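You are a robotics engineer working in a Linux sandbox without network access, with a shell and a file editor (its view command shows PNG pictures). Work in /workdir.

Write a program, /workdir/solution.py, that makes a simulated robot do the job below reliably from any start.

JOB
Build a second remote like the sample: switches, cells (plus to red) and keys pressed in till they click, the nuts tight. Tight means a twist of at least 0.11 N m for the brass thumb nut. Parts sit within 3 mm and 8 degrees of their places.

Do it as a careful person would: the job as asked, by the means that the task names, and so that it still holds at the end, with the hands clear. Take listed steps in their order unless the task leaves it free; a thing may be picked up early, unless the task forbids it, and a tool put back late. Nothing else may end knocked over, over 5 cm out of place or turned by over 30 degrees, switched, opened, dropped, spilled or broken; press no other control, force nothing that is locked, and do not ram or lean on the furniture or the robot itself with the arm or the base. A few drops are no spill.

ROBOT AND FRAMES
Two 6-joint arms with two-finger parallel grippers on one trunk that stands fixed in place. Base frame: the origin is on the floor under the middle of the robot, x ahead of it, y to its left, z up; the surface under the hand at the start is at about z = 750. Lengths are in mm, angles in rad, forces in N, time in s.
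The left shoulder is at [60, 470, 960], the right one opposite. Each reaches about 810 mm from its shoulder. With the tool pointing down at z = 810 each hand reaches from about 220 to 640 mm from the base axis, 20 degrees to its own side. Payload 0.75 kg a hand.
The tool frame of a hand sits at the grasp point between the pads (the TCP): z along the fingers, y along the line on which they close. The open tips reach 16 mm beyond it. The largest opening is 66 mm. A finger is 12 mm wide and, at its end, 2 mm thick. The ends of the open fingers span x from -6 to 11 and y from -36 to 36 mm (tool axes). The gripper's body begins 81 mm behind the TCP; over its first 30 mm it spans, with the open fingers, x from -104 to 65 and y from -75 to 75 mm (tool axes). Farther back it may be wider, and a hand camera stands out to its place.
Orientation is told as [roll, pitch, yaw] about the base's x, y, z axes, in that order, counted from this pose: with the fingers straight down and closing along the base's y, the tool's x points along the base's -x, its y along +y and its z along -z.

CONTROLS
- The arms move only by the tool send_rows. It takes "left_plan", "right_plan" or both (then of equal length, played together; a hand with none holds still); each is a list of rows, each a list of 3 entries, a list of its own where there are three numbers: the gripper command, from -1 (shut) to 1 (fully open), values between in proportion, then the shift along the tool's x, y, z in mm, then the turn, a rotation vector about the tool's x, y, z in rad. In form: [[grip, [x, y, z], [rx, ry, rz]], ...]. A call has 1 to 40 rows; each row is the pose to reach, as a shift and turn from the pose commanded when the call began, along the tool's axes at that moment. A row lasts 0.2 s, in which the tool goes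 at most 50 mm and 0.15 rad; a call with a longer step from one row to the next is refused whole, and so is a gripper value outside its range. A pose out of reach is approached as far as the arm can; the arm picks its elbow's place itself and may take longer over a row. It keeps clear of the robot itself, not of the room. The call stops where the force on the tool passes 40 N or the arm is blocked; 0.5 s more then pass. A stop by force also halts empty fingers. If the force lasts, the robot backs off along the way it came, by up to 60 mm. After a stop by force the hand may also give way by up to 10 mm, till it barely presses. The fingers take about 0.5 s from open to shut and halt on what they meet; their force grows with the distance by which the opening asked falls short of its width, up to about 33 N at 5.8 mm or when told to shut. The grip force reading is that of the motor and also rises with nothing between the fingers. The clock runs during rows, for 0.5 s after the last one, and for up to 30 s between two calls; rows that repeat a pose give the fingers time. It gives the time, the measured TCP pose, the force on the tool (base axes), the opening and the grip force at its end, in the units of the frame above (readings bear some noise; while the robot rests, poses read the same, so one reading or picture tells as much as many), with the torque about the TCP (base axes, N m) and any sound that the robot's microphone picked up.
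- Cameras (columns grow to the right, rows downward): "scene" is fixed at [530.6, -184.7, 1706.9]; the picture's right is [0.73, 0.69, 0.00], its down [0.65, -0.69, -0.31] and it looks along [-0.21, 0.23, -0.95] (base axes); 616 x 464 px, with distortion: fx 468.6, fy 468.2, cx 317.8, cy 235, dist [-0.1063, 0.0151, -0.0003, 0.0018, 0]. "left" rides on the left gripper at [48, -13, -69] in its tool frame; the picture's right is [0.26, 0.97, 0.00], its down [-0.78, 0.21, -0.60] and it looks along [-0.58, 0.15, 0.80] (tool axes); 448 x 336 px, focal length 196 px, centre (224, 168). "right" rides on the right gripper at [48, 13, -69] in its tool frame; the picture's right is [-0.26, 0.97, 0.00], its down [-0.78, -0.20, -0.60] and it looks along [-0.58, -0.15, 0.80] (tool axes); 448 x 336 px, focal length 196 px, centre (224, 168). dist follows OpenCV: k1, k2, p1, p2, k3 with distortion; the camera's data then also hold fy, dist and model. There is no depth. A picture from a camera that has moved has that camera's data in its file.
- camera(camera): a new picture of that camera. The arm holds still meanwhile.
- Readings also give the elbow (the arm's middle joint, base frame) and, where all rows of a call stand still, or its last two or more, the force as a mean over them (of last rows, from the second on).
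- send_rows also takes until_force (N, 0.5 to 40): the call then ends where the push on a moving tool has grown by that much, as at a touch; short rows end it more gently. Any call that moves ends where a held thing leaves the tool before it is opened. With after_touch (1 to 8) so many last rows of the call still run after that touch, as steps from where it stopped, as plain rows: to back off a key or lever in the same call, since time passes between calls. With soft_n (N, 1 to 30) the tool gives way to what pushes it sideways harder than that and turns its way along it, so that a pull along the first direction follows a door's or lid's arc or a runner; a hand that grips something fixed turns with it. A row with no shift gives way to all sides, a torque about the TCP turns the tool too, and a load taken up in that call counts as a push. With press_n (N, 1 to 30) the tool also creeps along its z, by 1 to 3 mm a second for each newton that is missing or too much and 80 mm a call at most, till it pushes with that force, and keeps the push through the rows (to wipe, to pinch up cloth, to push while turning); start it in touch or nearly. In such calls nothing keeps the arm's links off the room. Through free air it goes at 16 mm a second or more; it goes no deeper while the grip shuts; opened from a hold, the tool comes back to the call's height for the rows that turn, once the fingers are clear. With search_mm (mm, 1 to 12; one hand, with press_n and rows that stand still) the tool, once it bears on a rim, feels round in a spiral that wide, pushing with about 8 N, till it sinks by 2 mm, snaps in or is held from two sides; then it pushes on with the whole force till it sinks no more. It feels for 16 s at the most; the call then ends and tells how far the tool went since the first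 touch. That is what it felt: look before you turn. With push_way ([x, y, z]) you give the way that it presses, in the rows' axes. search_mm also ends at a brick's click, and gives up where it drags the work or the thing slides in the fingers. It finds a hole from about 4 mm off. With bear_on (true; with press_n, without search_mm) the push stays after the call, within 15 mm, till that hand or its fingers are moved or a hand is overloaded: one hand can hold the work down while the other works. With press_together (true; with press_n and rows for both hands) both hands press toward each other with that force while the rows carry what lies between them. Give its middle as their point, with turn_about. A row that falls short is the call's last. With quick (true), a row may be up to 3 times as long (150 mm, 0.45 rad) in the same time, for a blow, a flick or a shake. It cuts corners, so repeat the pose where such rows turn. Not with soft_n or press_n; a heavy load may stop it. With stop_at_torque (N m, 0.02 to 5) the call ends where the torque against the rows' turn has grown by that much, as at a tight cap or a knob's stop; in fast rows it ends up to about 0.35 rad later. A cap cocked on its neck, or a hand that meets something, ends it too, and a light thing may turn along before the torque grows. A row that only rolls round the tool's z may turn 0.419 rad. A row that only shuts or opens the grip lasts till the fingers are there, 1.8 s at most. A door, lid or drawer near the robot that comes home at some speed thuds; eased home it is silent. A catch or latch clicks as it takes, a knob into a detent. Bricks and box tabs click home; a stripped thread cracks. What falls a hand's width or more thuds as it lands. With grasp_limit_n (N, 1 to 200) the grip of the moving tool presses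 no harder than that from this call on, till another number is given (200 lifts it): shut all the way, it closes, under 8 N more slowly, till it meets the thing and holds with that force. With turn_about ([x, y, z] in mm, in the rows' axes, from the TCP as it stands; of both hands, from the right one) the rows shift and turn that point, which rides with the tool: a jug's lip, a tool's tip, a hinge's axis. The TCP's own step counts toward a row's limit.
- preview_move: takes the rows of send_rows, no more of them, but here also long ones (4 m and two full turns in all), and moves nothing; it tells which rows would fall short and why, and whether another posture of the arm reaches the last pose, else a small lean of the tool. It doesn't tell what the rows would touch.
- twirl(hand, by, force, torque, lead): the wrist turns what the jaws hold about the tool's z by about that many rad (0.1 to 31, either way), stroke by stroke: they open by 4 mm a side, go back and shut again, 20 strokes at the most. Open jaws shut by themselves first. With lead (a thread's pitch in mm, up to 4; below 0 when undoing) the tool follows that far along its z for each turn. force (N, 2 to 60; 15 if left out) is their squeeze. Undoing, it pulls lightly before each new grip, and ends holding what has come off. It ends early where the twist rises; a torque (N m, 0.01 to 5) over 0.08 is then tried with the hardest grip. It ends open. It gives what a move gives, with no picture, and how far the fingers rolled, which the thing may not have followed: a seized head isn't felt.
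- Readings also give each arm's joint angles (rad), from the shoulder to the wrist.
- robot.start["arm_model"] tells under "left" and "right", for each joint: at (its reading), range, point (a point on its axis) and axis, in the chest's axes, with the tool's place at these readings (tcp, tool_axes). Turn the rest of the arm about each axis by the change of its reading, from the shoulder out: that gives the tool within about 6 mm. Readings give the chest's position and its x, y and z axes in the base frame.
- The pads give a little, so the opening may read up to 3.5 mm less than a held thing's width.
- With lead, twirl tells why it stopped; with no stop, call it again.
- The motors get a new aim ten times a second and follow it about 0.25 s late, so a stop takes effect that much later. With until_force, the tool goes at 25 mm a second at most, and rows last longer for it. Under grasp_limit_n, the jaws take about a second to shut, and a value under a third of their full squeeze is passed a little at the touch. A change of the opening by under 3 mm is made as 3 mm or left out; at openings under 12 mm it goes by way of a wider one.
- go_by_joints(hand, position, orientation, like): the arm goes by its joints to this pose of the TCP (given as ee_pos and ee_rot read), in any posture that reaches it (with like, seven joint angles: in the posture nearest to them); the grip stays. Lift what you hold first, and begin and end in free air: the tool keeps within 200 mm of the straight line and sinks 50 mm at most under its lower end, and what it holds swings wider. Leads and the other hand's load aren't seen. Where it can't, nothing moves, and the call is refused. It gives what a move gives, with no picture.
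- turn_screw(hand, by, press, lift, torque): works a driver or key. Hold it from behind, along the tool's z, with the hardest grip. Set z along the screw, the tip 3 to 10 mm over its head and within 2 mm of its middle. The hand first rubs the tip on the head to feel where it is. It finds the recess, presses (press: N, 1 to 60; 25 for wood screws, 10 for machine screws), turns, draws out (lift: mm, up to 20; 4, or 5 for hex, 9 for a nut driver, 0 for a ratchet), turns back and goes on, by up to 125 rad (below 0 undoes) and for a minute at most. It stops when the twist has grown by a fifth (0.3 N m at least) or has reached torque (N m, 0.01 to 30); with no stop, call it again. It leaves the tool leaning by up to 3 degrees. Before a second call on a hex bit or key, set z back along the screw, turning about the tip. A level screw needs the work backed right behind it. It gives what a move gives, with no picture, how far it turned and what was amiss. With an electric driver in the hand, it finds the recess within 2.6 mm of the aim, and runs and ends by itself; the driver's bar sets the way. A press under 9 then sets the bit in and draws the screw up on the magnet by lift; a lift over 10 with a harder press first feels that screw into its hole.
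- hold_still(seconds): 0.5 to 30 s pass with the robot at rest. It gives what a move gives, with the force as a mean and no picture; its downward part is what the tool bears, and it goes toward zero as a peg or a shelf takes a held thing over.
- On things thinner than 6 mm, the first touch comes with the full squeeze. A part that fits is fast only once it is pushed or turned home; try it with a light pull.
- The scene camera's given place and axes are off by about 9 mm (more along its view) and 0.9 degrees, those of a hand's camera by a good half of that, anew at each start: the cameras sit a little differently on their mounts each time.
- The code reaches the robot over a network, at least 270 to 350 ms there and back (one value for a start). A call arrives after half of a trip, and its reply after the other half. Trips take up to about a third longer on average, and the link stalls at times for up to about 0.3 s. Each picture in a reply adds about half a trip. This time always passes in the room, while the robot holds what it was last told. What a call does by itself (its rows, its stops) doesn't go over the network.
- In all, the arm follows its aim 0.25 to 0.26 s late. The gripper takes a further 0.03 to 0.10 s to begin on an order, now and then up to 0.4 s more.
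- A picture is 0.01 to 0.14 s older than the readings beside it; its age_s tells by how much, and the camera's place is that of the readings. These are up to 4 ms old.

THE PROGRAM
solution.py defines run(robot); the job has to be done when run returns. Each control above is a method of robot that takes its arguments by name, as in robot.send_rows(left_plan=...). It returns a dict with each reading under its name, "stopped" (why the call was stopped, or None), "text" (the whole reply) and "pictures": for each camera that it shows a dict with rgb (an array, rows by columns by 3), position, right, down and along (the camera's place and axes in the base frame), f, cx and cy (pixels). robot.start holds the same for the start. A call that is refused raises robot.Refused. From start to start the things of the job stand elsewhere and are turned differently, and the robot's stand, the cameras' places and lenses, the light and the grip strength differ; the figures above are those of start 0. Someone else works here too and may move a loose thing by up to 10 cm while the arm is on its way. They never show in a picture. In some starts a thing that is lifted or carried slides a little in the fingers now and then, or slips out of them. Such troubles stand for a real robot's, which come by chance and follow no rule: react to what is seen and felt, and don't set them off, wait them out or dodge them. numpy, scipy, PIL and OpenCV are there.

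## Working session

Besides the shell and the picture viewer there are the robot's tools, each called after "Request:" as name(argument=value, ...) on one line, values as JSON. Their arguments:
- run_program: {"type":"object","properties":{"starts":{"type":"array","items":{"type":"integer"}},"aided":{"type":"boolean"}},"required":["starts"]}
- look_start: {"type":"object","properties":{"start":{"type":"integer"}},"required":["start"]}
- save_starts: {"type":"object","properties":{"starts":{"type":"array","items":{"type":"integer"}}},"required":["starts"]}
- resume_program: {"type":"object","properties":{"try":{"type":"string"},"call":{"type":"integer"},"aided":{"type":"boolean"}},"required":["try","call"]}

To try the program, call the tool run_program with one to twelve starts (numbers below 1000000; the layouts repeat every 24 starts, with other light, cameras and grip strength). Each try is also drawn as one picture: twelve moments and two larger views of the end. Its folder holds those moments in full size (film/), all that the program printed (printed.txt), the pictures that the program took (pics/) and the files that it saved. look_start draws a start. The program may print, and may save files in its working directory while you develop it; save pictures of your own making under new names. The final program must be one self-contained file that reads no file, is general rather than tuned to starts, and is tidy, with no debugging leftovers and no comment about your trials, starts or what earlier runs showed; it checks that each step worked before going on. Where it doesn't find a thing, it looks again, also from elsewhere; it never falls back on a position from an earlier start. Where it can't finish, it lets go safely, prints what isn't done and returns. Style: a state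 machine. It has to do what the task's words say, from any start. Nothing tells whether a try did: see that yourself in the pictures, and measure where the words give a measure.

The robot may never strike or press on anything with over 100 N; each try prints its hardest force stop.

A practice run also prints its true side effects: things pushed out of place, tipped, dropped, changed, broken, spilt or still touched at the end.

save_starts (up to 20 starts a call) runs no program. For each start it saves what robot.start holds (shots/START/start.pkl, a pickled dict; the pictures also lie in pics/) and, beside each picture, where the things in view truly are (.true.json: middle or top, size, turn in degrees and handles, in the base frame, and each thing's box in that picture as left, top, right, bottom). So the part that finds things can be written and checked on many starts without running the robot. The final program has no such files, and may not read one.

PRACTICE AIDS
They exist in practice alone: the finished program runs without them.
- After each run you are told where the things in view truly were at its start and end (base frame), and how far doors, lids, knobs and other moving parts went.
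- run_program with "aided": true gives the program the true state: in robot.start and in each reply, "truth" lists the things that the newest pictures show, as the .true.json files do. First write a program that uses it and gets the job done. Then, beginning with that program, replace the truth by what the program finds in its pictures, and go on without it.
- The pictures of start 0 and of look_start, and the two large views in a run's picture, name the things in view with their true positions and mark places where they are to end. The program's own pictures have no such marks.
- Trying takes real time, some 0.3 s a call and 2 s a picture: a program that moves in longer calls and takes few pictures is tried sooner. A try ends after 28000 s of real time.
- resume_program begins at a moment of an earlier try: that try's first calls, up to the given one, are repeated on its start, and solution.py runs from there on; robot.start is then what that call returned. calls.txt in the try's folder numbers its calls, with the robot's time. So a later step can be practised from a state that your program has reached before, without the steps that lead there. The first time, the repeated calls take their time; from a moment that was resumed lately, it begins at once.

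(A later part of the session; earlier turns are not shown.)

```bash
cd /workdir; cat src/50_parts.py src/60_hand.py
```

```text
# ---------------------------------------------------------------------------- the parts' shapes

SIGHTS = unit(box(*[np.arange(-7, 8)] * 3) + 1e-6)


class Shape:
    """A part made of prisms, in its own frame: x runs along it and z is up once it is fitted.

    It keeps points on its edges, each with the edge's direction and the normals of the two faces
    that meet there. Windows are prisms cut out of the first one, marks are (place, normal, layer)
    and rests are the axes that may point up. The ends of a tube have another colour.
    """

    def __init__(self, name, prisms, rests, windows=(), marks=(), spacing=4., tube=False):
        self.name, self.marks = name, marks
        self.pieces, edges = [], []
        for index, (profile, axis, low, high) in enumerate([*prisms, *windows]):
            normal, sides = np.eye(3)[axis], np.delete(np.eye(3), axis, 0)
            ring, solid = np.array(profile, float) @ sides, index < len(prisms)
            runs = np.roll(ring, -1, 0) - ring
            faces = unit(np.cross(runs, np.cross(*sides))) * (1 if solid else -1)
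            self.pieces += [np.vstack([ring + low * normal, ring + high * normal])] * solid
            for corner, run, face, last_face in zip(ring, runs, faces, np.roll(faces, 1, 0)):
                lines = [(low, run, -normal, not tube), (high, run, normal, not tube)]
                for level, span, other, shows in lines + [(low, (high - low) * normal, last_face, True)] * solid:
                    count = max(1, round(np.linalg.norm(span) / spacing))
                    edges += [np.r_[corner + level * normal + span * (k + .5) / count, unit(np.cross(face, other)),
                                    face, other * shows, index * solid] for k in range(count)]
        edges = np.array(edges, np.float32)
        self.points, self.tangents, self.front, self.back = np.split(edges[:, :12], 4, 1)
        self.piece_of = edges[:, 12]
        self.corners = np.vstack(self.pieces)
        self.radius = np.linalg.norm(self.corners, axis=1).max()
        self.girth = 4 * self.radius / spacing     # about how many points lie on the outline
        self.rests = np.array([Rotation.align_vectors([Z], [up])[0].as_matrix() for up in rests])
        self.bare = np.ones((len(SIGHTS), len(edges)), bool)     # for each line of sight: not backed by another piece
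        for index, corners in enumerate(self.pieces if len(prisms) > 1 else []):
            planes = ConvexHull(corners).equations
            heights, slants = self.points @ planes[:, :3].T + planes[:, 3] - .2, (SIGHTS @ planes[:, :3].T)[:, None] + 1e-9
            enter = np.where(slants < 0, -heights / slants, -np.inf).max(-1)
            leave = np.where(slants > 0, -heights / slants, np.inf).min(-1)
            self.bare &= (enter > leave) | (self.piece_of == index)


def oblong(x, y):
    return [(-x, -y), (x, -y), (x, y), (-x, y)]


def circle(radius):
    return drum(radius, 0, 0, 16)[:16, :2]


SWITCH = Shape("switch", [(oblong(14, 5), 2, -8, 8)], [Z, Y, X, -Z],
               marks=[(np.array([x, 5. * side, 5]), side * Y, "rivet") for x in (-10.5, 10.5) for side in (-1, 1)]
               + [(np.array([0, 0, 9.2]), Z, "button")])
KEY = Shape("key", [([(-25, -3.5), (25, -3.5), (25, 8.4), (21, 8.5), (0, 5), (-21, 8.5), (-25, 8.4)], 1, -8, 8),
                    (oblong(21.3, 5.3), 2, -8.5, -3.5)], [Z, Y, -Z], spacing=5.)
NUT = Shape("nut", [(circle(9.6), 2, -2.3, 7), (circle(6), 2, -7, -2.3)], [Z, Y, -Z], spacing=5.,
            marks=[(7 * up, up, "bore") for up in (Z, -Z)])
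CELL = Shape("cell", [(circle(7.1), 0, -24.1, 24.1)], [Z], spacing=8., tube=True)
PLATE = Shape("plate", [(oblong(86, 28), 2, -2.5, 2.5)], [Z], spacing=8.,
              windows=[(np.add(oblong(6, 22), [x, 0]), 2, -2.5, 2.5) for x in SOCKET_Y])
MARK_SLANTS = {"rivet": .15, "button": -.25, "bore": .4}     # the cosine of the widest angle at which they show
STICK_TOP = 8.5                                 # the plate lies on two sticks
KEY_COLOURS = ("blue", "red", "green", "black")
LAYERS = {"blue": "blue", "red": "red", "green": "green", "black": "dark", "orange": "yellow", "brass": "yellow",
          "pale green": "pale green"}          # in which layer a thing of each colour stands out


def terrain(points):
    """The height of the board or the table under these points."""
    return np.where((np.abs(points[..., :2]) < BOARD - 1).all(-1), 0., TABLE)


def dropped(shape, poses, ground=terrain):
    """The poses, lowered or raised till the shape touches the ground."""
    points = carry(poses, np.vstack([shape.corners, shape.points]))
    return shifted(poses, (ground(points) - points[..., 2]).max(-1)[..., None] * Z)


# ---------------------------------------------------------------------------- matching shapes to pictures

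def facing(shape, view, poses):
    """Which edge points are on the outline (+-1, by the face in view), and how clearly on a crease."""
    eye = ((view.position - poses[:, :3, 3])[:, None] @ poses[:, :3, :3])[:, 0].astype(np.float32)
    front = eye @ shape.front.T - (shape.points * shape.front).sum(1)
    back = eye @ shape.back.T - (shape.points * shape.back).sum(1)
    crease = np.clip(4 * np.minimum(front, back) / np.linalg.norm(eye, axis=1, keepdims=True) - .5, 0, 1)
    bare = shape.bare[np.rint(7 * eye / np.abs(eye).max(1, keepdims=True) + 7).astype(int) @ [225, 15, 1]]
    return ((front > 0).astype(np.float32) - (back > 0)) * bare, crease * bare


def marks_seen(shape, view, poses):
    """For each mark: its places at these poses, whether the camera can see it there, its layer."""
    for place, normal, layer in shape.marks:
        points = carry(poses, [place])[:, 0]
        towards = (unit(view.position - points) * (poses[:, :3, :3] @ normal)).sum(1)
        yield points, towards > MARK_SLANTS[layer], layer


def likeness(shape, layer, view, poses, blur=.8):
    """How well a picture shows the shape at each pose: about 0 for not at all, about 1 for well."""
    local = (inverse(view.pose) @ poses).astype(np.float32)
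    x, y, depth = np.moveaxis(local[:, :3, :3] @ shape.points.T + local[:, :3, 3:], 1, 0)
    run_x, run_y, run_depth = np.moveaxis(local[:, :3, :3] @ shape.tangents.T, 1, 0)
    x, y = x / np.maximum(depth, 1), y / np.maximum(depth, 1)
    run_x, run_y = run_x - x * run_depth, run_y - y * run_depth
    length = np.hypot(run_x, run_y) + 1e-6
    pixels = np.stack([x, y], -1) * np.float32(view.focal) + np.float32(view.centre)
    gradient = view.sample(view.gradient(layer, blur), pixels, cv2.BORDER_CONSTANT)
    across = (gradient[..., 0] * run_y - gradient[..., 1] * run_x) / length
    along = np.abs(gradient[..., 0] * run_x + gradient[..., 1] * run_y) / length
    outline, crease = facing(shape, view, poses)
    step = across * outline
    weight = np.minimum(length, 1) * np.abs(outline)
    total = weight.sum(1)
    if layer == "dark":
        step = np.maximum(step, np.abs(across) * np.where(outline == 0, 1, .3))
        weight += .6 * np.minimum(length, 1) * crease
    step = np.maximum(step - .7 * along, 0)
    score = 1.3 * (weight * step / (step + .2)).sum(1) / (.7 * total + .3 * shape.girth)
    for points, seen, mark in marks_seen(shape, view, poses):
        pixels = view.project(points)
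        strength = np.clip(view.sample(view.layer(mark), pixels), 0, 1) * view.shows(pixels)
        score += seen * (strength - .15) * (.2 if mark == "rivet" else .3)
    return score


def edge_marks(shape, layer, view, pose, reach):
    """Rows of slopes, offset and weight for what a picture shows of the shape near a pose."""
    outline, crease = (flags[0] for flags in facing(shape, view, pose[None]))
    points, tangents = carry(pose, shape.points), shape.tangents @ pose[:3, :3].T
    pixels = view.project(points)
    runs = view.project(points + tangents) - pixels
    crease = (crease > .5) & (layer == "dark")
    use = ((outline != 0) | crease) & view.shows(pixels)
    if layer == "dark":
        use &= view.sample(view.rim(5), pixels) == 0
    normals = (unit(runs)[:, ::-1] * [-1, 1] * np.where(outline == 0, 1, outline)[:, None])[use]
    points, pixels, crease = points[use], pixels[use], crease[use, None]
    at = view.profiles(layer, pixels, normals, reach)
    step = at(-2) - at(2)
    if layer == "dark":
        step = np.maximum(step * ~crease, np.abs(step) * np.where(crease, .7, .3))
    offsets, heights = view.peaks(step, pixels, normals, reach)
    rows = [np.c_[view.slopes(points, normals, pose[:3, 3]), offsets, heights / (heights + .3)][heights > .04]]
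    for point, seen, mark in marks_seen(shape, view, pose[None]):
        if seen[0]:
            points, normals = np.repeat(point, 2, 0), np.eye(2)
            pixels = view.project(points)
            offsets, heights = view.peaks(view.profiles(mark, pixels, normals, reach)(0), pixels, normals, reach)
            weights = np.minimum(heights, 1) * (4 if mark == "rivet" else 1)
            rows.append(np.c_[view.slopes(points, normals, pose[:3, 3]), offsets, weights][heights > .15])
    return np.vstack(rows)


def polish(shape, layer, views, pose, doubt, reaches=(3, 2, 2)):
    """Fits a pose to the edges in the pictures, within its doubt."""
    first = pose
    for reach in reaches:
        rows = np.vstack([edge_marks(shape, layer, view, pose, reach) for view in views])
        step, _ = robust_solve(rows[:, :6], rows[:, 6], .5 * rows[:, 7], doubt, step_between(pose, first),
                               np.geomspace(reach, max(.6, reach / 4), 4))
        pose = stepped(pose, step)
    return pose


def level_doubt(shift, turn):
    return spread([shift, shift, .1], [.002, .002, turn])


def laid_flat(shape, pose):
    """The nearest pose in which the shape lies flat on the board, the table or the plate's sticks."""
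    up = pose[2, :3]
    if shape in (NUT, CELL):
        axis = Z if shape is NUT else X
        rest = np.sign(up @ axis) * axis if abs(up @ axis) > .7 else unit(up - (up @ axis) * axis)
    else:
        rest = np.round(up / np.abs(up).max() * .5001)
    for _ in range(3):
        pose = frame(pose[:3, 3], spin(np.cross(pose[:3, :3] @ rest, Z)) @ pose[:3, :3])
    foot = carry(pose, shape.corners)[:, 2].min()
    level = STICK_TOP if shape is PLATE and foot > STICK_TOP / 2 else terrain(pose[:3, 3])
    return shifted(pose, (level - foot) * Z)


def at_rim(shape, place, margin):
    """Whether the shape could lean on the board's rim from near this place."""
    return abs((np.abs(place[:2]) - BOARD).max()) < shape.radius + margin and shape is not PLATE


def settle_pose(shape, layer, views, pose, anywhere=False):
    """Polishes a pose as lying flat and, where it could lean, freely. Gives the better one and its likeness."""
    fits = []
    if anywhere or at_rim(shape, pose[:3, 3], 0):
        pose = polish(shape, layer, views, pose, spread(2, .12))
        sunk = abs(dropped(shape, pose)[2, 3] - pose[2, 3]) > 2.5 and not anywhere
        fits.append((pose, mean_likeness(shape, layer, views, pose[None])[0] - .06 - .1 * sunk))
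    pose = polish(shape, layer, views, laid_flat(shape, pose), level_doubt(2, .1))
    return max(fits + [(pose, mean_likeness(shape, layer, views, pose[None])[0])], key=lambda fit: fit[1])


def mean_likeness(shape, layer, views, poses, blur=.8):
    return np.mean([likeness(shape, layer, view, poses, blur) for view in views], 0)


def match(shape, layer, views, place, span=9., ground=terrain):
    """The best pose of a shape that lies within a span of a place, and its likeness."""
    chance, anywhere = np.random.default_rng(0), ground is not terrain
    turns = spin(np.arange(0, 2 * np.pi, min(.3, 5 / shape.radius))[:, None] * Z)
    spots = np.r_[place[:2], 0] + box(*[np.arange(-span, span + 1, max(3, span / 4))] * 2, [0])
    groups = [dropped(shape, frame(spots[:, None], turns @ rest).reshape(-1, 4, 4), ground) for rest in shape.rests]
    if shape is PLATE:
        groups.append(shifted(groups[0], STICK_TOP * Z))
    if anywhere or at_rim(shape, place, span):
        count = 4000
        spots = np.r_[place[:2], 0] + chance.uniform(-span, span, (count, 3))
        groups.append(dropped(shape, frame(spots, Rotation.random(count, chance).as_matrix()), ground))
    seeds = []
    for poses in groups:
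        scores = mean_likeness(shape, layer, views[:4], poses, 1.6)
        for _ in range(3 if poses is not groups[-1] else 12):
            seeds.append(poses[np.argmax(scores)])
            alike = (poses[:, :3, :3] * seeds[-1][:3, :3]).sum((1, 2)) > 2.6
            scores[alike & (np.linalg.norm(poses[:, :3, 3] - seeds[-1][:3, 3], axis=1) < 5)] = -1
    poses = np.array(seeds)
    for size, blur in ((1.6, 1.6), (1.1, 1.6), (.8, .8), (.5, .8)):
        steps = chance.normal(0, size, (len(poses), 50, 6)) * (np.arange(50) > 0)[:, None]
        tries = frame(poses[:, None, :3, 3] + steps[..., :3],
                      spin(steps[..., 3:] * 1.4 / shape.radius) @ poses[:, None, :3, :3])
        scores = mean_likeness(shape, layer, views, tries.reshape(-1, 4, 4), blur).reshape(len(poses), -1)
        poses = tries[np.arange(len(poses)), scores.argmax(1)]
    fits = [settle_pose(shape, layer, views, pose, anywhere) for pose in poses[np.argsort(-scores.max(1))[:4]]]
    best = max(fits, key=lambda fit: fit[1])[0]
    rolls = [best @ frame(axes=spin(X * np.pi / 2 * k)) for k in (1, 2, 3)] if shape in (SWITCH, KEY, NUT) else []
    fits += [settle_pose(shape, layer, views, pose, anywhere) for pose in rolls]
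    return max(fits, key=lambda fit: fit[1])


def views_of(views, place, radius, most=6):
    """The nearest pictures that show all round a place, from spots that differ."""
    ring = place + drum(radius, 0, 0, 8)[:8]
    chosen = []
    for view in sorted(views, key=lambda view: np.linalg.norm(view.position - place)):
        way = view.position - place
        if (np.linalg.norm(way) < 330 and way[2] > .5 * np.linalg.norm(way) and len(chosen) < most
                and view.shows(view.project(ring)).mean() > .7
                and all(np.linalg.norm(view.position - other.position) > 15 for other in chosen)):
            chosen.append(view)
    return chosen


def fit_held(shape, layer, view, tool, held, doubt):
    """How a part lies in the fingers, given to about doubt mm, allowing for its having slid between them."""
    to_board = np.kron(np.eye(2), tool[:3, :3])
    kept = polish(shape, layer, [view], tool @ held,
                  doubt ** 2 * to_board @ spread([1, .45, .7], [.014, .017, .017]) @ to_board.T)
    steps = np.insert(box(np.arange(-9, 9.1, 1.5), np.arange(-4, 8.1, 2), np.arange(-.45, .46, .09)), [1, 2, 3], 0, 1)
    poses = tool @ frame(held[:3, 3] + steps[:, :3], spin(steps[:, 3:]) @ held[:3, :3])
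    scores = likeness(shape, layer, view, poses, 1.6) - np.abs(steps) @ [.01, 0, .015, 0, .2, 0]
    slid = polish(shape, layer, [view], poses[scores.argmax()],
                  to_board @ spread([1.5, .3, 1.5], [.01, .06, .02]) @ to_board.T, (4, 3, 2))
    gain = np.diff(likeness(shape, layer, view, np.array([kept, slid])))[0]
    return inverse(tool) @ (slid if gain > .15 else kept)


def plus_first(views, pose, before):
    """A cell's pose with its x axis toward the plus end."""
    along = pose[:3, 0] * np.sign(pose[:3, 0] @ before[:3, 0])
    across = unit(np.cross(Z, along))
    return frame(pose[:3, 3], np.c_[along, across, np.cross(along, across)])


# ---------------------------------------------------------------------------- room to move

HAND_BODY = np.vstack([box(np.linspace(-104, 65, 9), np.linspace(-75, 75, 8), [-81]), box((36, 60), (-20, 0, 20), [-62]),
                       box((-25, 0, 28), (-55, -30, 30, 55), [-48])])
FINGER_POINTS = np.array([(-1.2 - .35 * back + share * (12 + .53 * back), side * (.1 * back + outer * (2.2 + .31 * back)),
                           16 - back) for side in (-1, 1) for back in (0, 4, 9, 15, 22, 30, 40, 52)
                          for share in (0, .33, .67, 1) for outer in (0, 1)])
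FINGER_SPREAD = np.repeat([-Y / 2, Y / 2], len(FINGER_POINTS) // 2, 0)
CLUTTER = 35.                                   # the height allowed for whatever lies well off the board
# The robot keeps these balls of the hand (middle, radius) off its stand and off the arm's foot.
HAND_BALLS = np.array([(-99, 0, -114, 41), (2, 41, -84, 55), (2, -41, -84, 55), (64, 0, -79, 24), (2, 36, -44, 51),
                       (2, -36, -44, 51), (2, 36, 2, 33), (2, -36, 2, 33), (0, 0, -165, 60)], float)
STAND_EDGE, STAND_TOP, FOOT_RADIUS = 166., 830., 84.


class Relief:
    """The height of the table and of all that stands on it, in cells of 1 mm."""
    CORNER = np.array([-330, -640])

    def __init__(self, pieces):
        cells = np.moveaxis(np.indices(-2 * self.CORNER), 0, -1) + self.CORNER
        self.height = terrain(cells).astype(np.float32)
        self.height[(cells[..., 0] > BOARD[0] + 55) | (np.abs(cells[..., 1]) > BOARD[1] + 55)] = CLUTTER
        self.height[cells[..., 0] < -BOARD[0] - 55] = TABLE
        for corners in sorted(pieces, key=lambda corners: corners[:, 2].max()):
            hull = cv2.convexHull(np.int32(8 * (corners[:, :2] - self.CORNER))[:, ::-1].copy())
            cv2.fillConvexPoly(self.height, hull, float(corners[:, 2].max()), shift=3)
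        self.widened = {}

    def under(self, points):
        return points[..., 2] - self.gaps(points, 0)

    def gaps(self, points, margin):
        """How high the points are over everything within a margin of them."""
        if margin not in self.widened:
            disc = cv2.getStructuringElement(cv2.MORPH_ELLIPSE, (2 * margin + 1, 2 * margin + 1))
            self.widened[margin] = cv2.dilate(self.height, disc)
        cells = np.clip(np.rint(points[..., :2]).astype(int) - self.CORNER, 0, -2 * self.CORNER - 1)
        return points[..., 2] - self.widened[margin][cells[..., 0], cells[..., 1]]

    def room(self, tools, opening, margin=1):
        """By how much the hand could sink from these poses before it is too near to something."""
        fingers = FINGER_POINTS + np.multiply.outer(opening, FINGER_SPREAD)
        return np.minimum(self.gaps(carry(tools, fingers), margin).min(-1) - 1,
                          self.gaps(carry(tools, HAND_BODY), 11 + margin).min(-1) - 7)


# ---------------------------------------------------------------------------- a hand with its camera

def tool_axes(yaw, lean):
    """Pointing down, with the camera's side raised by the lean and the whole turned by the yaw."""
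    return spin(np.multiply.outer(yaw, Z)) @ spin(np.multiply.outer(lean, Y)) @ POINT_DOWN


class Hand(Arm):
    """An arm that knows from its camera's pictures where it is on the board."""
    LEVEL_VIEW = .64                            # the lean at which the camera looks straight down
    PARKED = np.array([0, -.1, 1.55, 0, 1.7, 0])

    def __init__(self, robot, name):
        super().__init__(robot, name)
        self.read_mount = inverse(chain(self.side, self.joints)[2]) @ picture_pose(robot.start["pictures"][name])

    def leeway(self, tools):
        """How much nearer the hand may come to the robot's stand and to its own arm's foot."""
        x, y, z = np.moveaxis(carry(self.calibration.board @ tools, HAND_BALLS[:, :3]), -1, 0)
        stand = np.hypot(np.maximum(x - STAND_EDGE, 0), np.maximum(z - STAND_TOP, 0))
        foot = np.hypot(x - shoulder(self.side)[0], y - shoulder(self.side)[1]) - FOOT_RADIUS
        return (np.minimum(stand, foot) - HAND_BALLS[:, 3]).min(-1)

    def strain(self, tools):
        """A cost for coming near the joints' limits or the robot; infinite if out of reach."""
        joints = self.calibration.rough_joints(tools)
        spare = np.minimum(np.minimum(joints - JOINT_LOW, JOINT_HIGH - joints).min(-1), self.leeway(tools) / 60)
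        return np.where(spare > 0, np.maximum(.8 - 4 * spare, 0) + .02 * np.abs(joints[..., 5]), np.inf)

    def reaches(self, tools):
        return np.isfinite(self.strain(tools))

    def upright(self, place, roll):
        """The tool pose that points straight down at a place, with the wrist at this angle."""
        joints = self.calibration.joints(frame(place, tool_axes(-.8 * self.side, 0)))
        return self.calibration.tool(np.r_[joints[:5], self.side * roll])

    def elbow_bend(self, places):
        """The elbow's angle with the tool pointing straight down at these places."""
        return self.calibration.rough_joints(frame(places, POINT_DOWN))[..., 2] + self.calibration.state[6]

    def travel(self, goal, relief, grip=None, headroom=18.):
        """Goes to a pose by turning the joints evenly, rising over what is in the way."""
        start = self.tool
        tools = np.array([self.calibration.tool(joints)
                          for joints in np.linspace(self.joints, self.calibration.joints(goal), 40)])
        room = relief.room(tools, max(self.grip, grip or 0), 10)
        if len(self.load):
            room = np.minimum(room, relief.gaps(carry(tools, self.load), 10).min(-1))
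        level = (tools[:, 2, 3] + headroom - room)[room < headroom].max(initial=-np.inf)
        tools[:, 2, 3] = np.maximum(tools[:, 2, 3], level)
        tools[1:-1, :3, 3] += np.outer(np.maximum(10 - self.leeway(tools[1:-1]), 0), [1.3, 0, .7])
        steps = np.array([step_between(*pair) for pair in zip(tools, tools[1:])])
        progress = np.cumsum(np.maximum(np.linalg.norm(steps[:, :3], axis=1) / 40,
                                        np.linalg.norm(steps[:, 3:], axis=1) / .12))
        path = [self.calibration.joints(tool) for tool in tools[1:][np.diff(np.ceil(progress), append=1e9) > 0]]
        if level > start[2, 3] + 2:
            rise = self.line(start, tools[0], 25)
            path = rise + rise[-1:] + path
        if level > goal[2, 3] + 2:
            path += path[-1:] + self.line(tools[-1], goal, 20)
        self.follow(path, grip)

    def snap(self):
        reply = self.robot.camera(camera=self.name)
        picture = reply["pictures"][self.name]
        self.heard += str(reply.get("heard", ""))
        self.joints = joints_at(self.side, picture_pose(picture) @ inverse(self.read_mount))
        return picture, self.joints, self.grip if not len(self.load) else self.opening

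    def blinkered(self, picture, pose, opening):
        """A view in which what the fingers hide is marked."""
        view = View(picture, self.mount)
        for piece, side in itertools.product(FINGER, (-1, 1)):
            view.cover(on_finger(piece, side, opening))
        view.pose = pose
        return view

    def place(self, shot, case=None, firsts=(np.zeros(6),)):
        """Turns a picture into a view with a true pose, and learns from it about the arm and the case."""
        picture, joints, opening = shot
        tool, doubt = self.calibration.expect(joints)
        view = self.blinkered(picture, tool @ self.mount, opening)
        free = view.free.copy()
        if len(self.load):
            view.cover(carry(tool, self.load), 6)
        balance(view)
        step, covariance, agreeing = max((place_camera(view, self.mount, tool, doubt, case, first) for first in firsts),
                                         key=lambda fit: sum(fit[2]))
        view.board_marks, view.case_marks = agreeing
        if case and label_share([view], level_stepped(case.pose, step[6:]), 200) < .25:
            case.lost = True
            return self.place(shot)
        if sum(agreeing) >= 40:
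            self.calibration.learn(step[:6], covariance[:6, :6])
        if view.case_marks >= 25:
            case.pose, case.doubt = level_stepped(case.pose, step[6:]), covariance[6:, 6:]
            case.unsettle(.6)
        view.pose, view.free = self.calibration.tool(joints) @ self.mount, free
        balance(view)
        return view

    def look(self, case=None):
        return self.place(self.snap(), case)

    def camera_at(self, places, axes):
        """The tool poses that put the camera at these places."""
        return frame(places - axes @ self.mount[:3, 3], axes)

    def effort(self, tools):
        """A measure of how far the joints have to turn to these poses; infinite if out of reach."""
        turns = np.abs(self.calibration.rough_joints(tools) - self.joints) * [2, 2, 2, 1, 1, .6]
        return np.where(self.reaches(tools), turns.max(-1), np.inf)

    def sees(self, tools, points):
        """For each tool pose, which of the points the camera shows clear of the open fingers."""
        view = self.blinkered(self.robot.start["pictures"][self.name], np.eye(4), WIDEST)
        view.free = cv2.erode(view.free, np.ones((25, 25)), borderValue=0)
        return view.shows(view.project(carry(inverse(tools @ self.mount), points)))

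    def vantage(self, place, relief, taken=(), distance=125., axis=np.zeros(3)):
        """A pose that shows a place from near by, from another side than the views taken and along an axis."""
        axes = tool_axes(*box(np.arange(-3, 3.1, .25), (-.75, -.5, -.25, 0, .25), [0]).T[:2])
        ways = axes @ self.mount[:3, :3] @ unit(np.array([0, -.42, 1]))
        tools = self.camera_at(place - distance * ways, axes)
        tools = shifted(tools, np.maximum(12 - relief.room(tools, WIDEST, 10), 0)[:, None] * -ways / -ways[:, 2:])
        apart = [np.linalg.norm(ways - unit(place - view.position), axis=1) for view in taken]
        cost = (.4 * self.effort(tools) - 3 * np.min([np.full(len(ways), .7)] + apart, 0)
                + np.linalg.norm((tools @ self.mount)[:, :3, 3] - place, axis=1) / 50
                + 4 * np.maximum(ways[:, 2] + .75, 0) - 5 * np.minimum(np.abs(ways @ axis), .7))
        if not np.isfinite(cost.min()):
            raise Setback(f"the {self.name} hand cannot get a view of the place")
        return tools[cost.argmin()]

    def calibrate(self, board, relief):
        """Finds the camera's place on the hand and the hand's place over its own end of the board."""
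        self.calibration = Calibration(self.side, board, [15, 25, 3, .025])
        shots = []
        for along, opening in ((345, 66), (290, 50), (220, 36), (160, 66), (110, 24)):
            leans = np.tile(self.LEVEL_VIEW - np.arange(4) * .1, 2)
            yaws = np.repeat([0, np.pi], 4) - .21 * self.side
            tools = self.camera_at(np.c_[-50 * np.cos(yaws), np.full(8, along * self.side), np.full(8, 205)],
                                   tool_axes(yaws, leans))
            effort = self.effort(tools) - 20 * leans
            if np.isfinite(effort.min()):
                self.travel(tools[effort.argmin()], relief, opening, 40)
                shots.append(self.snap())
        self.mount = fit_mount(self.mount, [(View(picture, self.mount), opening) for picture, _, opening in shots])
        firsts = np.pad(box(np.arange(-50, 51, 20), np.arange(-50, 51, 20), [0]), ((0, 0), (0, 3)))
        views = [self.place(shots[0], None, firsts)] + [self.place(shot) for shot in shots[1:]]
        if np.median([view.board_marks for view in views]) < 80:
            raise Setback(f"the {self.name} camera does not show the board's grid")

    def park(self, relief):
        """Draws back to its own side, out of the other arm's way."""
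        self.travel(self.calibration.tool(self.PARKED), relief, headroom=40)


def survey_plan(hands, spots, wanted, height, chance):
    """For each hand, tool poses from which every spot is seen that many times."""
    low, high = spots.min(0) - 20, spots.max(0) + 20
    places = np.c_[chance.uniform(low[:2], high[:2], (2500, 2)), np.full(2500, height)]
    axes = tool_axes(chance.uniform(-np.pi, np.pi, 2500), chance.uniform(-.1, .6, 2500))
    options = [(hand, tools[hand.reaches(tools)]) for hand in hands for tools in [hand.camera_at(places, axes)]]
    owners = np.concatenate([[hand.name] * len(tools) for hand, tools in options])
    tools = np.concatenate([tools for _, tools in options])
    cameras = np.concatenate([(tools @ hand.mount)[:, :3, 3] for hand, tools in options])
    seen = np.concatenate([hand.sees(tools, spots) for hand, tools in options])
    seen &= np.linalg.norm(cameras[:, None] - spots, axis=-1) < 1.28 * height
    need, chosen = np.full(len(spots), float(wanted)), []
    while (gain := seen @ np.maximum(need, 0) ** 2).max() > .012 * len(spots):
        chosen.append(gain.argmax())
        need -= seen[chosen[-1]]
        seen[np.linalg.norm(cameras - cameras[chosen[-1]], axis=1) < 30] = False
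    return {hand: tools[chosen][owners[chosen] == hand.name] for hand in hands}
```

```bash
cd /workdir; cat src/70_plan.py src/75_bench.py
```

```text
# ---------------------------------------------------------------------------- planning grips

class Grips:
    """The ways to hold a shape: tool poses in its frame, in families that go round a closing axis.

    Each way is (closing axis, width, middle of the faces, their half sizes, cost), and each depth is
    (how far the tips go beyond that middle, as a share of the half size, cost). The likes are the
    turns that leave the shape looking the same.
    """
    ANGLES = np.arange(72) * np.pi / 36

    def __init__(self, axis, order, ways, depths=((.2, 0.), (-.15, .15), (-.45, .6)), play=9.):
        self.play = play                        # how much wider than the part the fingers open, given room
        self.likes = frame(axes=spin(np.outer(np.arange(order) * 2 * np.pi / order, axis)))
        tools, widths, costs = [], [], []
        for (closing, width, middle, half, cost), (depth, extra) in itertools.product(ways, depths):
            first = np.roll(np.abs(closing), 1)
            along = np.outer(np.cos(self.ANGLES), first) + np.outer(np.sin(self.ANGLES), np.cross(closing, first))
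            axes = np.stack([np.cross(closing, along), np.tile(closing, (72, 1)), along], -1)
            tips = middle + depth * along / np.abs(along / half).max(1, keepdims=True)
            tools.append(frame(tips - axes @ TIP, axes))
            widths += [width] * 72
            costs += [cost + extra] * 72
        self.tools, self.widths, self.costs = np.concatenate(tools), np.array(widths, float), np.array(costs)

    def rate(self, hands, relief, poses, play, margin, lean_cost):
        """For each hand, pose and grip: its cost, and the like in which it is cheapest."""
        turned = poses[:, None] @ self.likes
        down = -turned[:, :, 2, :3] @ self.tools[:, :3, 2].T
        level = np.abs(turned[:, :, 2, :3] @ self.tools[:, :3, 1].T)
        pose, like, grip = np.nonzero((down > .62) & (level < .75))
        costs = np.full((len(hands),) + down.shape, np.inf, np.float32)
        for first in range(0, len(pose), 4000):
            index = pose[first:first + 4000], like[first:first + 4000], grip[first:first + 4000]
            tools = turned[index[:2]] @ self.tools[index[2]]
            room = relief.room(tools, np.minimum(self.widths[index[2]] + play, WIDEST), margin)
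            cost = np.where(room > 0, lean_cost * (1 - down[index]) + level[index], np.inf)
            for number, hand in enumerate(hands):
                costs[(number,) + index] = cost + hand.strain(tools)
        return costs.min(2), costs.argmin(2)


GRIPS = {
    SWITCH: Grips(Z, 2, [(Y, 10, (0, 0, 0), (14, 5, 8), 0.), (X, 28, (0, 0, 0), (14, 5, 8), .25)]
                  + [(side * Z, 16, (9.5, 0, 0), (3, 5, 8), 2.5) for side in (-1, 1)]),
    KEY: Grips(Z, 2, [(Y, 16, (0, 0, 1), (25, 8, 4.5), 0.), (X, 50, (0, 0, 2.5), (25, 8, 6), .25)]
               + [(side * Z, 15, (0, 0, -1.2), (5, 5, 8), 1.5) for side in (-1, 1)]),
    NUT: Grips(Z, 24, [(Y, 19.5, (0, 0, 2.5), (6, 10, 4.5), 0.)]),
    CELL: Grips(X, 12, [(Y, 14, (0, 0, 0), (6, 7, 7), 0.)], ((.4, 0.), (.25, .3)), 5.),
    PLATE: Grips(Z, 2, [(Y, 56, (0, 0, -1.5), (6, 28, 5), 0.)]),
}
TIGHT_PLAY = 4.5
STEEPEST_FIT = .89                              # the cosine of the tool's greatest lean at a seat


def rest_poses(shape, relief):
    """Poses at free spots of the board in which a part may be put down, to be taken anew."""
    spots = box(np.arange(-80, 81, 10), np.arange(-390, 391, 10), [0])
    free = [relief.gaps(spots, int(shape.radius) + margin) > -.5 for margin in (6, 14, 24)]
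    liking = np.where(free[0], np.sum(free, 0) - np.abs(spots[:, :2]) @ [.002, .001], 0)
    chosen = []
    while liking.max() > 0 and len(chosen) < 12:
        chosen.append(spots[liking.argmax()])
        liking[np.linalg.norm(spots - chosen[-1], axis=1) < 55] = 0
    turns = spin(np.arange(16)[:, None] * np.pi / 8 * Z)
    axes = turns[:1 if shape is NUT else 16 if shape is CELL else 8]
    if shape in (SWITCH, KEY):
        axes = np.concatenate([axes, turns @ shape.rests[1]])
    if shape is NUT:
        axes = np.concatenate([axes, turns @ shape.rests[1]])
    return dropped(shape, frame(np.reshape(chosen, (-1, 1, 3)), axes).reshape(-1, 4, 4))


class Plan:
    """The next move of a part: which hand takes it how, and in which pose it lets go of it.

    The seat is the number of the seat that this move reaches, or None if the part is put down on the way.
    """

    def __init__(self, hand, grip, width, play, goal, seat):
        self.hand, self.grip, self.width, self.play = hand, grip, width, play
        self.goal, self.seat = goal, seat


def plan_move(shape, pose, seats, hands, relief):
    """The first move of the cheapest way to bring a part to one of the seats, or None if there is no way."""
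    grips = GRIPS[shape]
    wide, wide_like = grips.rate(hands, relief, pose[None], grips.play, 2, 2.)
    tight, tight_like = grips.rate(hands, relief, pose[None], TIGHT_PLAY, 1, 2.)
    taking = np.minimum(wide, tight + .8)[:, 0] + grips.costs
    fitting, seat_like = grips.rate(hands, relief, seats, TIGHT_PLAY, 0, 12.)
    fitting[..., np.abs(grips.tools[:, 2, 2]) < STEEPEST_FIT] = np.inf
    onward = seating = fitting.min(1)
    if (taking + seating).min() > 1.6 and len(rests := rest_poses(shape, relief)):
        resting, rest_like = grips.rate(hands, relief, rests, grips.play, 3, 2.)
        families = resting.reshape(len(hands), len(rests), -1, 72)
        drops = np.arange(-4, 5) if shape in (SWITCH, KEY, NUT) else np.zeros(1, int)
        putting = np.array([np.roll(families, -drop, -1).reshape(resting.shape) + .04 * drop ** 2 for drop in drops])
        for _ in range(3):
            worth = (resting + grips.costs + onward[:, None]).min((0, 2))
            staging = putting.min(0) + worth[:, None] + 1.2
            onward = np.minimum(seating, staging.min(1))
    total = taking + onward
    if not np.isfinite(total.min()):
        return None
    hand, grip = np.unravel_index(total.argmin(), total.shape)
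    is_wide = wide[hand, 0, grip] <= tight[hand, 0, grip] + .8
    held = grips.likes[(wide_like if is_wide else tight_like)[hand, 0, grip]] @ grips.tools[grip]
    seat = fitting[hand, :, grip].argmin() if onward[hand, grip] == seating[hand, grip] else None
    if seat is not None:
        goal = seats[seat] @ grips.likes[seat_like[hand, seat, grip]] @ grips.tools[grip] @ inverse(held)
    else:
        rest = staging[hand, :, grip].argmin()
        near = grip - grip % 72 + (grip + drops[putting[:, hand, rest, grip].argmin()]) % 72
        goal = dropped(shape, rests[rest] @ grips.likes[rest_like[hand, rest, near]] @ grips.tools[near] @ inverse(held))
    return Plan(hands[hand], held, grips.widths[grip], grips.play if is_wide else TIGHT_PLAY, goal, seat)


def plan_rest(shape, held, hand, opening, relief):
    """The pose in which to put down a part that lies like this in the hand, or None if there is no room."""
    poses = (rest_poses(shape, relief)[:, None] @ GRIPS[shape].likes).reshape(-1, 4, 4)
    tools = poses @ inverse(held)
    poses, tools = poses[tools[:, 2, 2] < -.6], tools[tools[:, 2, 2] < -.6]
    cost = (hand.strain(tools) + 2 * tools[:, 2, 2] + .3 * np.minimum(hand.effort(tools), 9)
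            + np.maximum(-relief.room(tools, opening, 3), 0))
    return poses[cost.argmin()] if np.isfinite(cost.min(initial=np.inf)) else None


def plan_drag(plate, goal, hands, relief):
    """The hand and the grip with which to draw the case by its plate, till the plate is at the goal."""
    grips = GRIPS[PLATE]
    costs, likes = grips.rate(hands, relief, plate[None], grips.play, 1, 6.)
    held = grips.likes[likes[:, 0]] @ grips.tools
    costs = costs[:, 0] + grips.costs + [hand.strain(goal @ tools) for hand, tools in zip(hands, held)]
    if not np.isfinite(costs.min()):
        raise Setback("no hand can draw the case along")
    hand, grip = np.unravel_index(costs.argmin(), costs.shape)
    return hands[hand], held[hand, grip]


def squeezed(found, planned):
    """How a part lies in the fingers once they have shut: centred on them and square to them."""
    held = frame(found[:3, 3], spin(spin_of(found[:3, :3] @ planned[:3, :3].T)[1] * Y) @ planned[:3, :3])
    held[1, 3] = planned[1, 3]
    return held


def nearest_like(shape, pose):
    likes = GRIPS[shape].likes
    return likes[(likes[:, :3, :3] * pose[:3, :3]).sum((1, 2)).argmax()]


# ---------------------------------------------------------------------------- what stands on the bench

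def place_at(x, y, z, turn=0.):
    return frame([x, y, z], spin(turn * Z))


SWITCH_SEATS = [place_at(x, y, CASE_FLOOR + 8) for y in SOCKET_Y for x in SOCKET_X]
CELL_SEATS = [place_at(HOLDER_X, y + .9, CASE_FLOOR + 7.6, -np.pi / 2) for y in HOLDER_Y]
PLATE_SEAT = place_at(PLATE_X, 0, POST_TOP + 2.5, np.pi / 2)
KEY_SEATS = [place_at(PLATE_X, y, POST_TOP + 9) for y in SOCKET_Y]
NUT_SEATS = [place_at(PLATE_X, y, POST_TOP + 12.3) for y in POST_Y]
CASE_PIECES = ([box((-55, 55), (-92, 92), [CASE_FLOOR])] + CASE_WALLS
               + [box((x - 16, x + 16), (y - 7, y + 7), [SOCKET_RIM]) for x in SOCKET_X for y in SOCKET_Y]
               + [corners * [1.8, 1, 1] - [.8 * HOLDER_X, 0, 0] for corners, _ in CASE_LABELS]
               + [drum(radius, 0, top) + [PLATE_X, y, 0] for y in POST_Y for radius, top in ((6.5, POST_TOP), (4, STUD_TOP))])
SAMPLE_PIECES = [box((-57, 57), (-94, 94), [26]), box((-14, 46), (-90, 90), [50])]
# What a part lies on or between at first, in its own frame.
RESTS = {PLATE: [box((x - 5, x + 5), (-35, 35), [-2.5]) for x in (-33, 33)],
         CELL: [box((-16, 16), (y - 2, y + 2), [-3.1]) for y in (-9.2, 9.2)]}
BENCH_SPOTS = box(np.linspace(-135, 140, 12), np.linspace(-445, 420, 36), [0])


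class Part:
    def __init__(self, shape, colour, pose):
        self.shape, self.colour, self.pose = shape, colour, pose
        self.layer = LAYERS[colour]
        self.seat = None                        # its pose in the case, once it is fitted
        self.setbacks = self.misses = 0

    @property
    def place(self):
        return self.pose[:3, 3]

    @property
    def corners(self):
        return carry(self.pose, self.shape.corners)

    def likeness(self, views):
        return mean_likeness(self.shape, self.layer, views, self.pose[None])[0]


def remoteness(points):
    """A handicap for what lies well off the board, among things that are no part of the job."""
    return np.clip((np.abs(points[..., :2] - [10, 0]) - BOARD - 30).max(-1) / 50, 0, .45)


class Mosaic:
    """The bench from straight above, pieced together from views; it keeps track of what is accounted for."""
    CELL, LOW, HIGH = 2., np.array([-150, -560]), np.array([220, 560])

    def __init__(self, views, ground):
        cells = np.moveaxis(np.mgrid[self.LOW[0]:self.HIGH[0]:self.CELL, self.LOW[1]:self.HIGH[1]:self.CELL], 0, -1)
        self.points = np.dstack([cells, blurred(np.float32(ground(np.dstack([cells, cells[..., 0]]))), 4) + 6])
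        at_end = np.abs(np.abs(cells[..., 1]) - BOARD[1]) < 14
        stack = []
        for view in views:
            pixels = view.project(self.points)
            seen = view.shows(pixels) & (np.linalg.norm(self.points - view.position, axis=-1) < 290)
            seen = cv2.erode(np.uint8(seen), np.ones((5, 5))) > 0
            across, along = np.abs(np.gradient(blurred(view.sample(view.layer("shade"), pixels), .5)))
            edges = np.minimum(np.where(at_end, across * (np.abs(cells[..., 0]) < BOARD[0] - 10), along), .16) * seen
            spots = cv2.dilate(np.clip(np.maximum(view.layer("rivet"), view.layer("button")), 0, 1), np.ones((11, 11)))
            detail = blurred(np.float32(edges), 2.6) / .07 + view.sample(spots, pixels)
            stack.append(np.where(seen[..., None], np.dstack([view.sample(view.rgb / view.white, pixels), detail]), 99))
        stack = np.sort(np.float32(stack), 0)
        count = (stack[..., :1] < 99).sum(0, keepdims=True)
        middle = sum(np.take_along_axis(stack, index // 2, 0)[0] for index in (np.maximum(count - 1, 0), count)) / 2
        self.seen = count[0, ..., 0] > 0
        self.colours, self.detail = middle[..., :3], middle[..., 3]
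        self.open = np.uint8(self.seen)

    def close(self, corners, margin):
        """Takes the ground under a convex piece for accounted for."""
        hull = cv2.convexHull(np.int32((corners[:, :2] - self.LOW) / self.CELL + .5)[:, ::-1].copy())
        cv2.fillConvexPoly(self.open, hull, 0)
        cv2.polylines(self.open, [hull], True, 0, int(2 * margin / self.CELL + 1))

    def mask(self, colour):
        return np.float32(is_colour(self.colours, colour) & (self.open > 0))

    def oblong(self, half):
        """The pose of the best pale green oblong of this size, or None."""
        pattern = oblong_pattern(np.array(half), self.CELL)
        size = int(np.hypot(*pattern.shape)) | 1
        evidence = self.mask("pale green") + .6 * sum(self.mask(colour) for colour in KEY_COLOURS[:3] + ("orange",))
        best = .3 * pattern[pattern > 0].sum(), None
        for turn in range(0, 180, 2):
            warp = cv2.getRotationMatrix2D((np.array(pattern.shape[::-1]) - 1) / 2, turn, 1)
            warp[:, 2] += (size - np.array(pattern.shape[::-1])) / 2
            turned = cv2.warpAffine(pattern, warp, (size, size))
            _, score, _, (column, row) = cv2.minMaxLoc(cv2.filter2D(evidence, -1, turned, borderType=cv2.BORDER_CONSTANT))
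            if score > best[0]:
                best = score, place_at(*self.points[row, column, :2], 0, np.radians(turn))
        return best[1]

    def blob(self, colour):
        """The middle of the best patch of this colour, or None."""
        evidence = self.mask(colour)
        if colour == "black":
            evidence *= np.minimum(self.detail + terrain(self.points) / -TABLE * .5, 1.5) / 1.2
        _, height, _, (column, row) = cv2.minMaxLoc(blurred(evidence, 3) * self.open * (1 - remoteness(self.points)))
        return self.points[row, column] if height > .3 else None


def fit_case(views, pose):
    """Fits a case to the views, either way round; None if its labels do not show."""
    fits = []
    for turn in (0, np.pi):
        fitted = pose @ place_at(0, 0, 0, turn)
        for margin in (6, 4, 2, 2):
            rows = np.vstack([case_marks(view, fitted, fitted[:3, 3], margin) for view in views])[:, 6:]
            step, _ = robust_solve(rows[:, :3], rows[:, 3], rows[:, 4], np.diag([25, 25, .01]), np.zeros(3), (3, 2, 1))
            fitted = level_stepped(fitted, step)
        fits.append(fitted)
    return next((Case(pose) for pose in fits if label_share(views, pose) > .68), None)


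def key_order(views, case):
    """The colours of the keys on a case, and how well they show."""
    tops = [carry(case.pose @ seat, box(np.arange(-18, 19, 4), (-3, 0, 3), [6])) for seat in KEY_SEATS]
    shares = [{colour: colour_share(views_of(views, top.mean(0), 10) or views, top, colour) for colour in KEY_COLOURS}
              for top in tops]
    return max(((order, np.mean([share[colour] for share, colour in zip(shares, order)]))
                for order in itertools.permutations(KEY_COLOURS)), key=lambda fit: fit[1])


class Bench:
    """What is known of the case, the sample and the parts."""

    def __init__(self):
        self.case = self.sample = self.order = None
        self.parts, self.clutter = [], []

    def pieces(self):
        """The pieces of the case and of what is fitted to it."""
        fitted = [part for part in self.parts if part.seat is not None]
        for part in fitted:
            part.pose = self.case.pose @ part.seat
        return [carry(self.case.pose, piece) for piece in CASE_PIECES if self.case] + [part.corners for part in fitted]

    def relief(self, without=None):
        if not (self.case and self.sample):
            return Relief([box((-150, 150), (-460, 460), [62])])
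        return Relief(self.pieces() + self.clutter + [carry(self.sample.pose, piece) for piece in SAMPLE_PIECES]
                      + [part.corners for part in self.parts if part.seat is None and part is not without])

    def match(self, shape, colour, views, place, span):
        """The part of this kind that best fits the views near a place, and its likeness."""
        on_case = (np.abs(carry(inverse(self.case.pose), [place])[0, :2]) < CASE_BASE.max(0)[:2] + 5).all()
        ground = Relief(self.pieces()).under if on_case else terrain
        pose, score = match(shape, LAYERS[colour], views, place, span, ground)
        return Part(shape, colour, pose), score

    def find_cases(self, views):
        """Finds the case and the sample anew, unless the views agree with where they were."""
        known = [case for case in (self.case, self.sample)
                 if case and not case.lost and not label_share(views, case.pose) < .6]
        mosaic = Mosaic(views, terrain)
        for case in known:
            mosaic.close(carry(case.pose, CASE_BASE), 2)
        for _ in range(4):
            if len(known) == 2 or (pose := mosaic.oblong(CASE_BASE.max(0)[:2])) is None:
                break
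            mosaic.close(carry(pose, CASE_BASE), 2)
            if found := fit_case(views, pose):
                order, share = key_order(views, found)
                if self.case in known or (self.sample not in known and share > .4):
                    self.sample, self.order = found, self.order or order
                else:
                    self.case = found
                known.append(found)
        if self.case not in known or self.sample not in known:
            raise Setback("the case and the sample are not both in sight")

    def take_stock(self, views, kinds, at_work):
        """Finds the case, the sample and the loose parts of these kinds (shape, colour) that the views show."""
        self.find_cases(views)
        mosaic = Mosaic(views, Relief(self.pieces()).under)
        mosaic.close(carry(self.sample.pose, CASE_BASE), 12)
        for part in list(self.parts):
            near = views_of(views, part.place, 15)
            if part.seat is None and part is not at_work and len(near) > 1 and part.likeness(near) < .3:
                self.parts.remove(part)
            else:
                mosaic.close(part.corners, 4)
        loose = [(part.shape, part.colour) for part in self.parts if part.seat is None]
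        missing = Counter(kinds) - Counter(loose)
        for colour in sorted({colour for _, colour in missing}, key=lambda colour: (colour == "black", colour)):
            finds = sorted(self.candidates(views, mosaic, colour, {shape for shape, of in kinds if of == colour}),
                           key=lambda find: -find[1])
            for part, score in finds:
                if missing[part.shape, colour] > 0 and score > .45:
                    missing[part.shape, colour] -= 1
                    if part.shape is CELL:
                        part.pose = plus_first(views, part.pose, CELL_SEATS[0])
                    self.parts.append(part)
                    self.clutter += [carry(laid_flat(part.shape, part.pose), rest) for rest in RESTS.get(part.shape, [])]

    def candidates(self, views, mosaic, colour, shapes):
        if colour == "pale green":
            opened = mosaic.open.copy()
            mosaic.close(carry(self.case.pose, CASE_BASE), 2)
            pose, mosaic.open = mosaic.oblong(PLATE.corners.max(0)[:2]), opened
            if pose is not None and (near := views_of(views, pose[:3, 3], 60)):
                yield self.match(PLATE, colour, near, pose[:3, 3], 3)
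            return
        for _ in range(14):
            if (place := mosaic.blob(colour)) is None:
                return
            mosaic.close(place + drum(5, 0, 0), 3)
            if near := views_of(views, place, 15):
                part, score = max((self.match(shape, colour, near, place, min(shape.radius / 2, 12)) for shape in shapes),
                                  key=lambda find: find[1])
                score -= remoteness(part.place)
                known = min((np.linalg.norm(part.place - other.place) for other in self.parts), default=99) < 8
                if score > .45 and not known:
                    mosaic.close(part.corners, 5)
                    yield part, score
```

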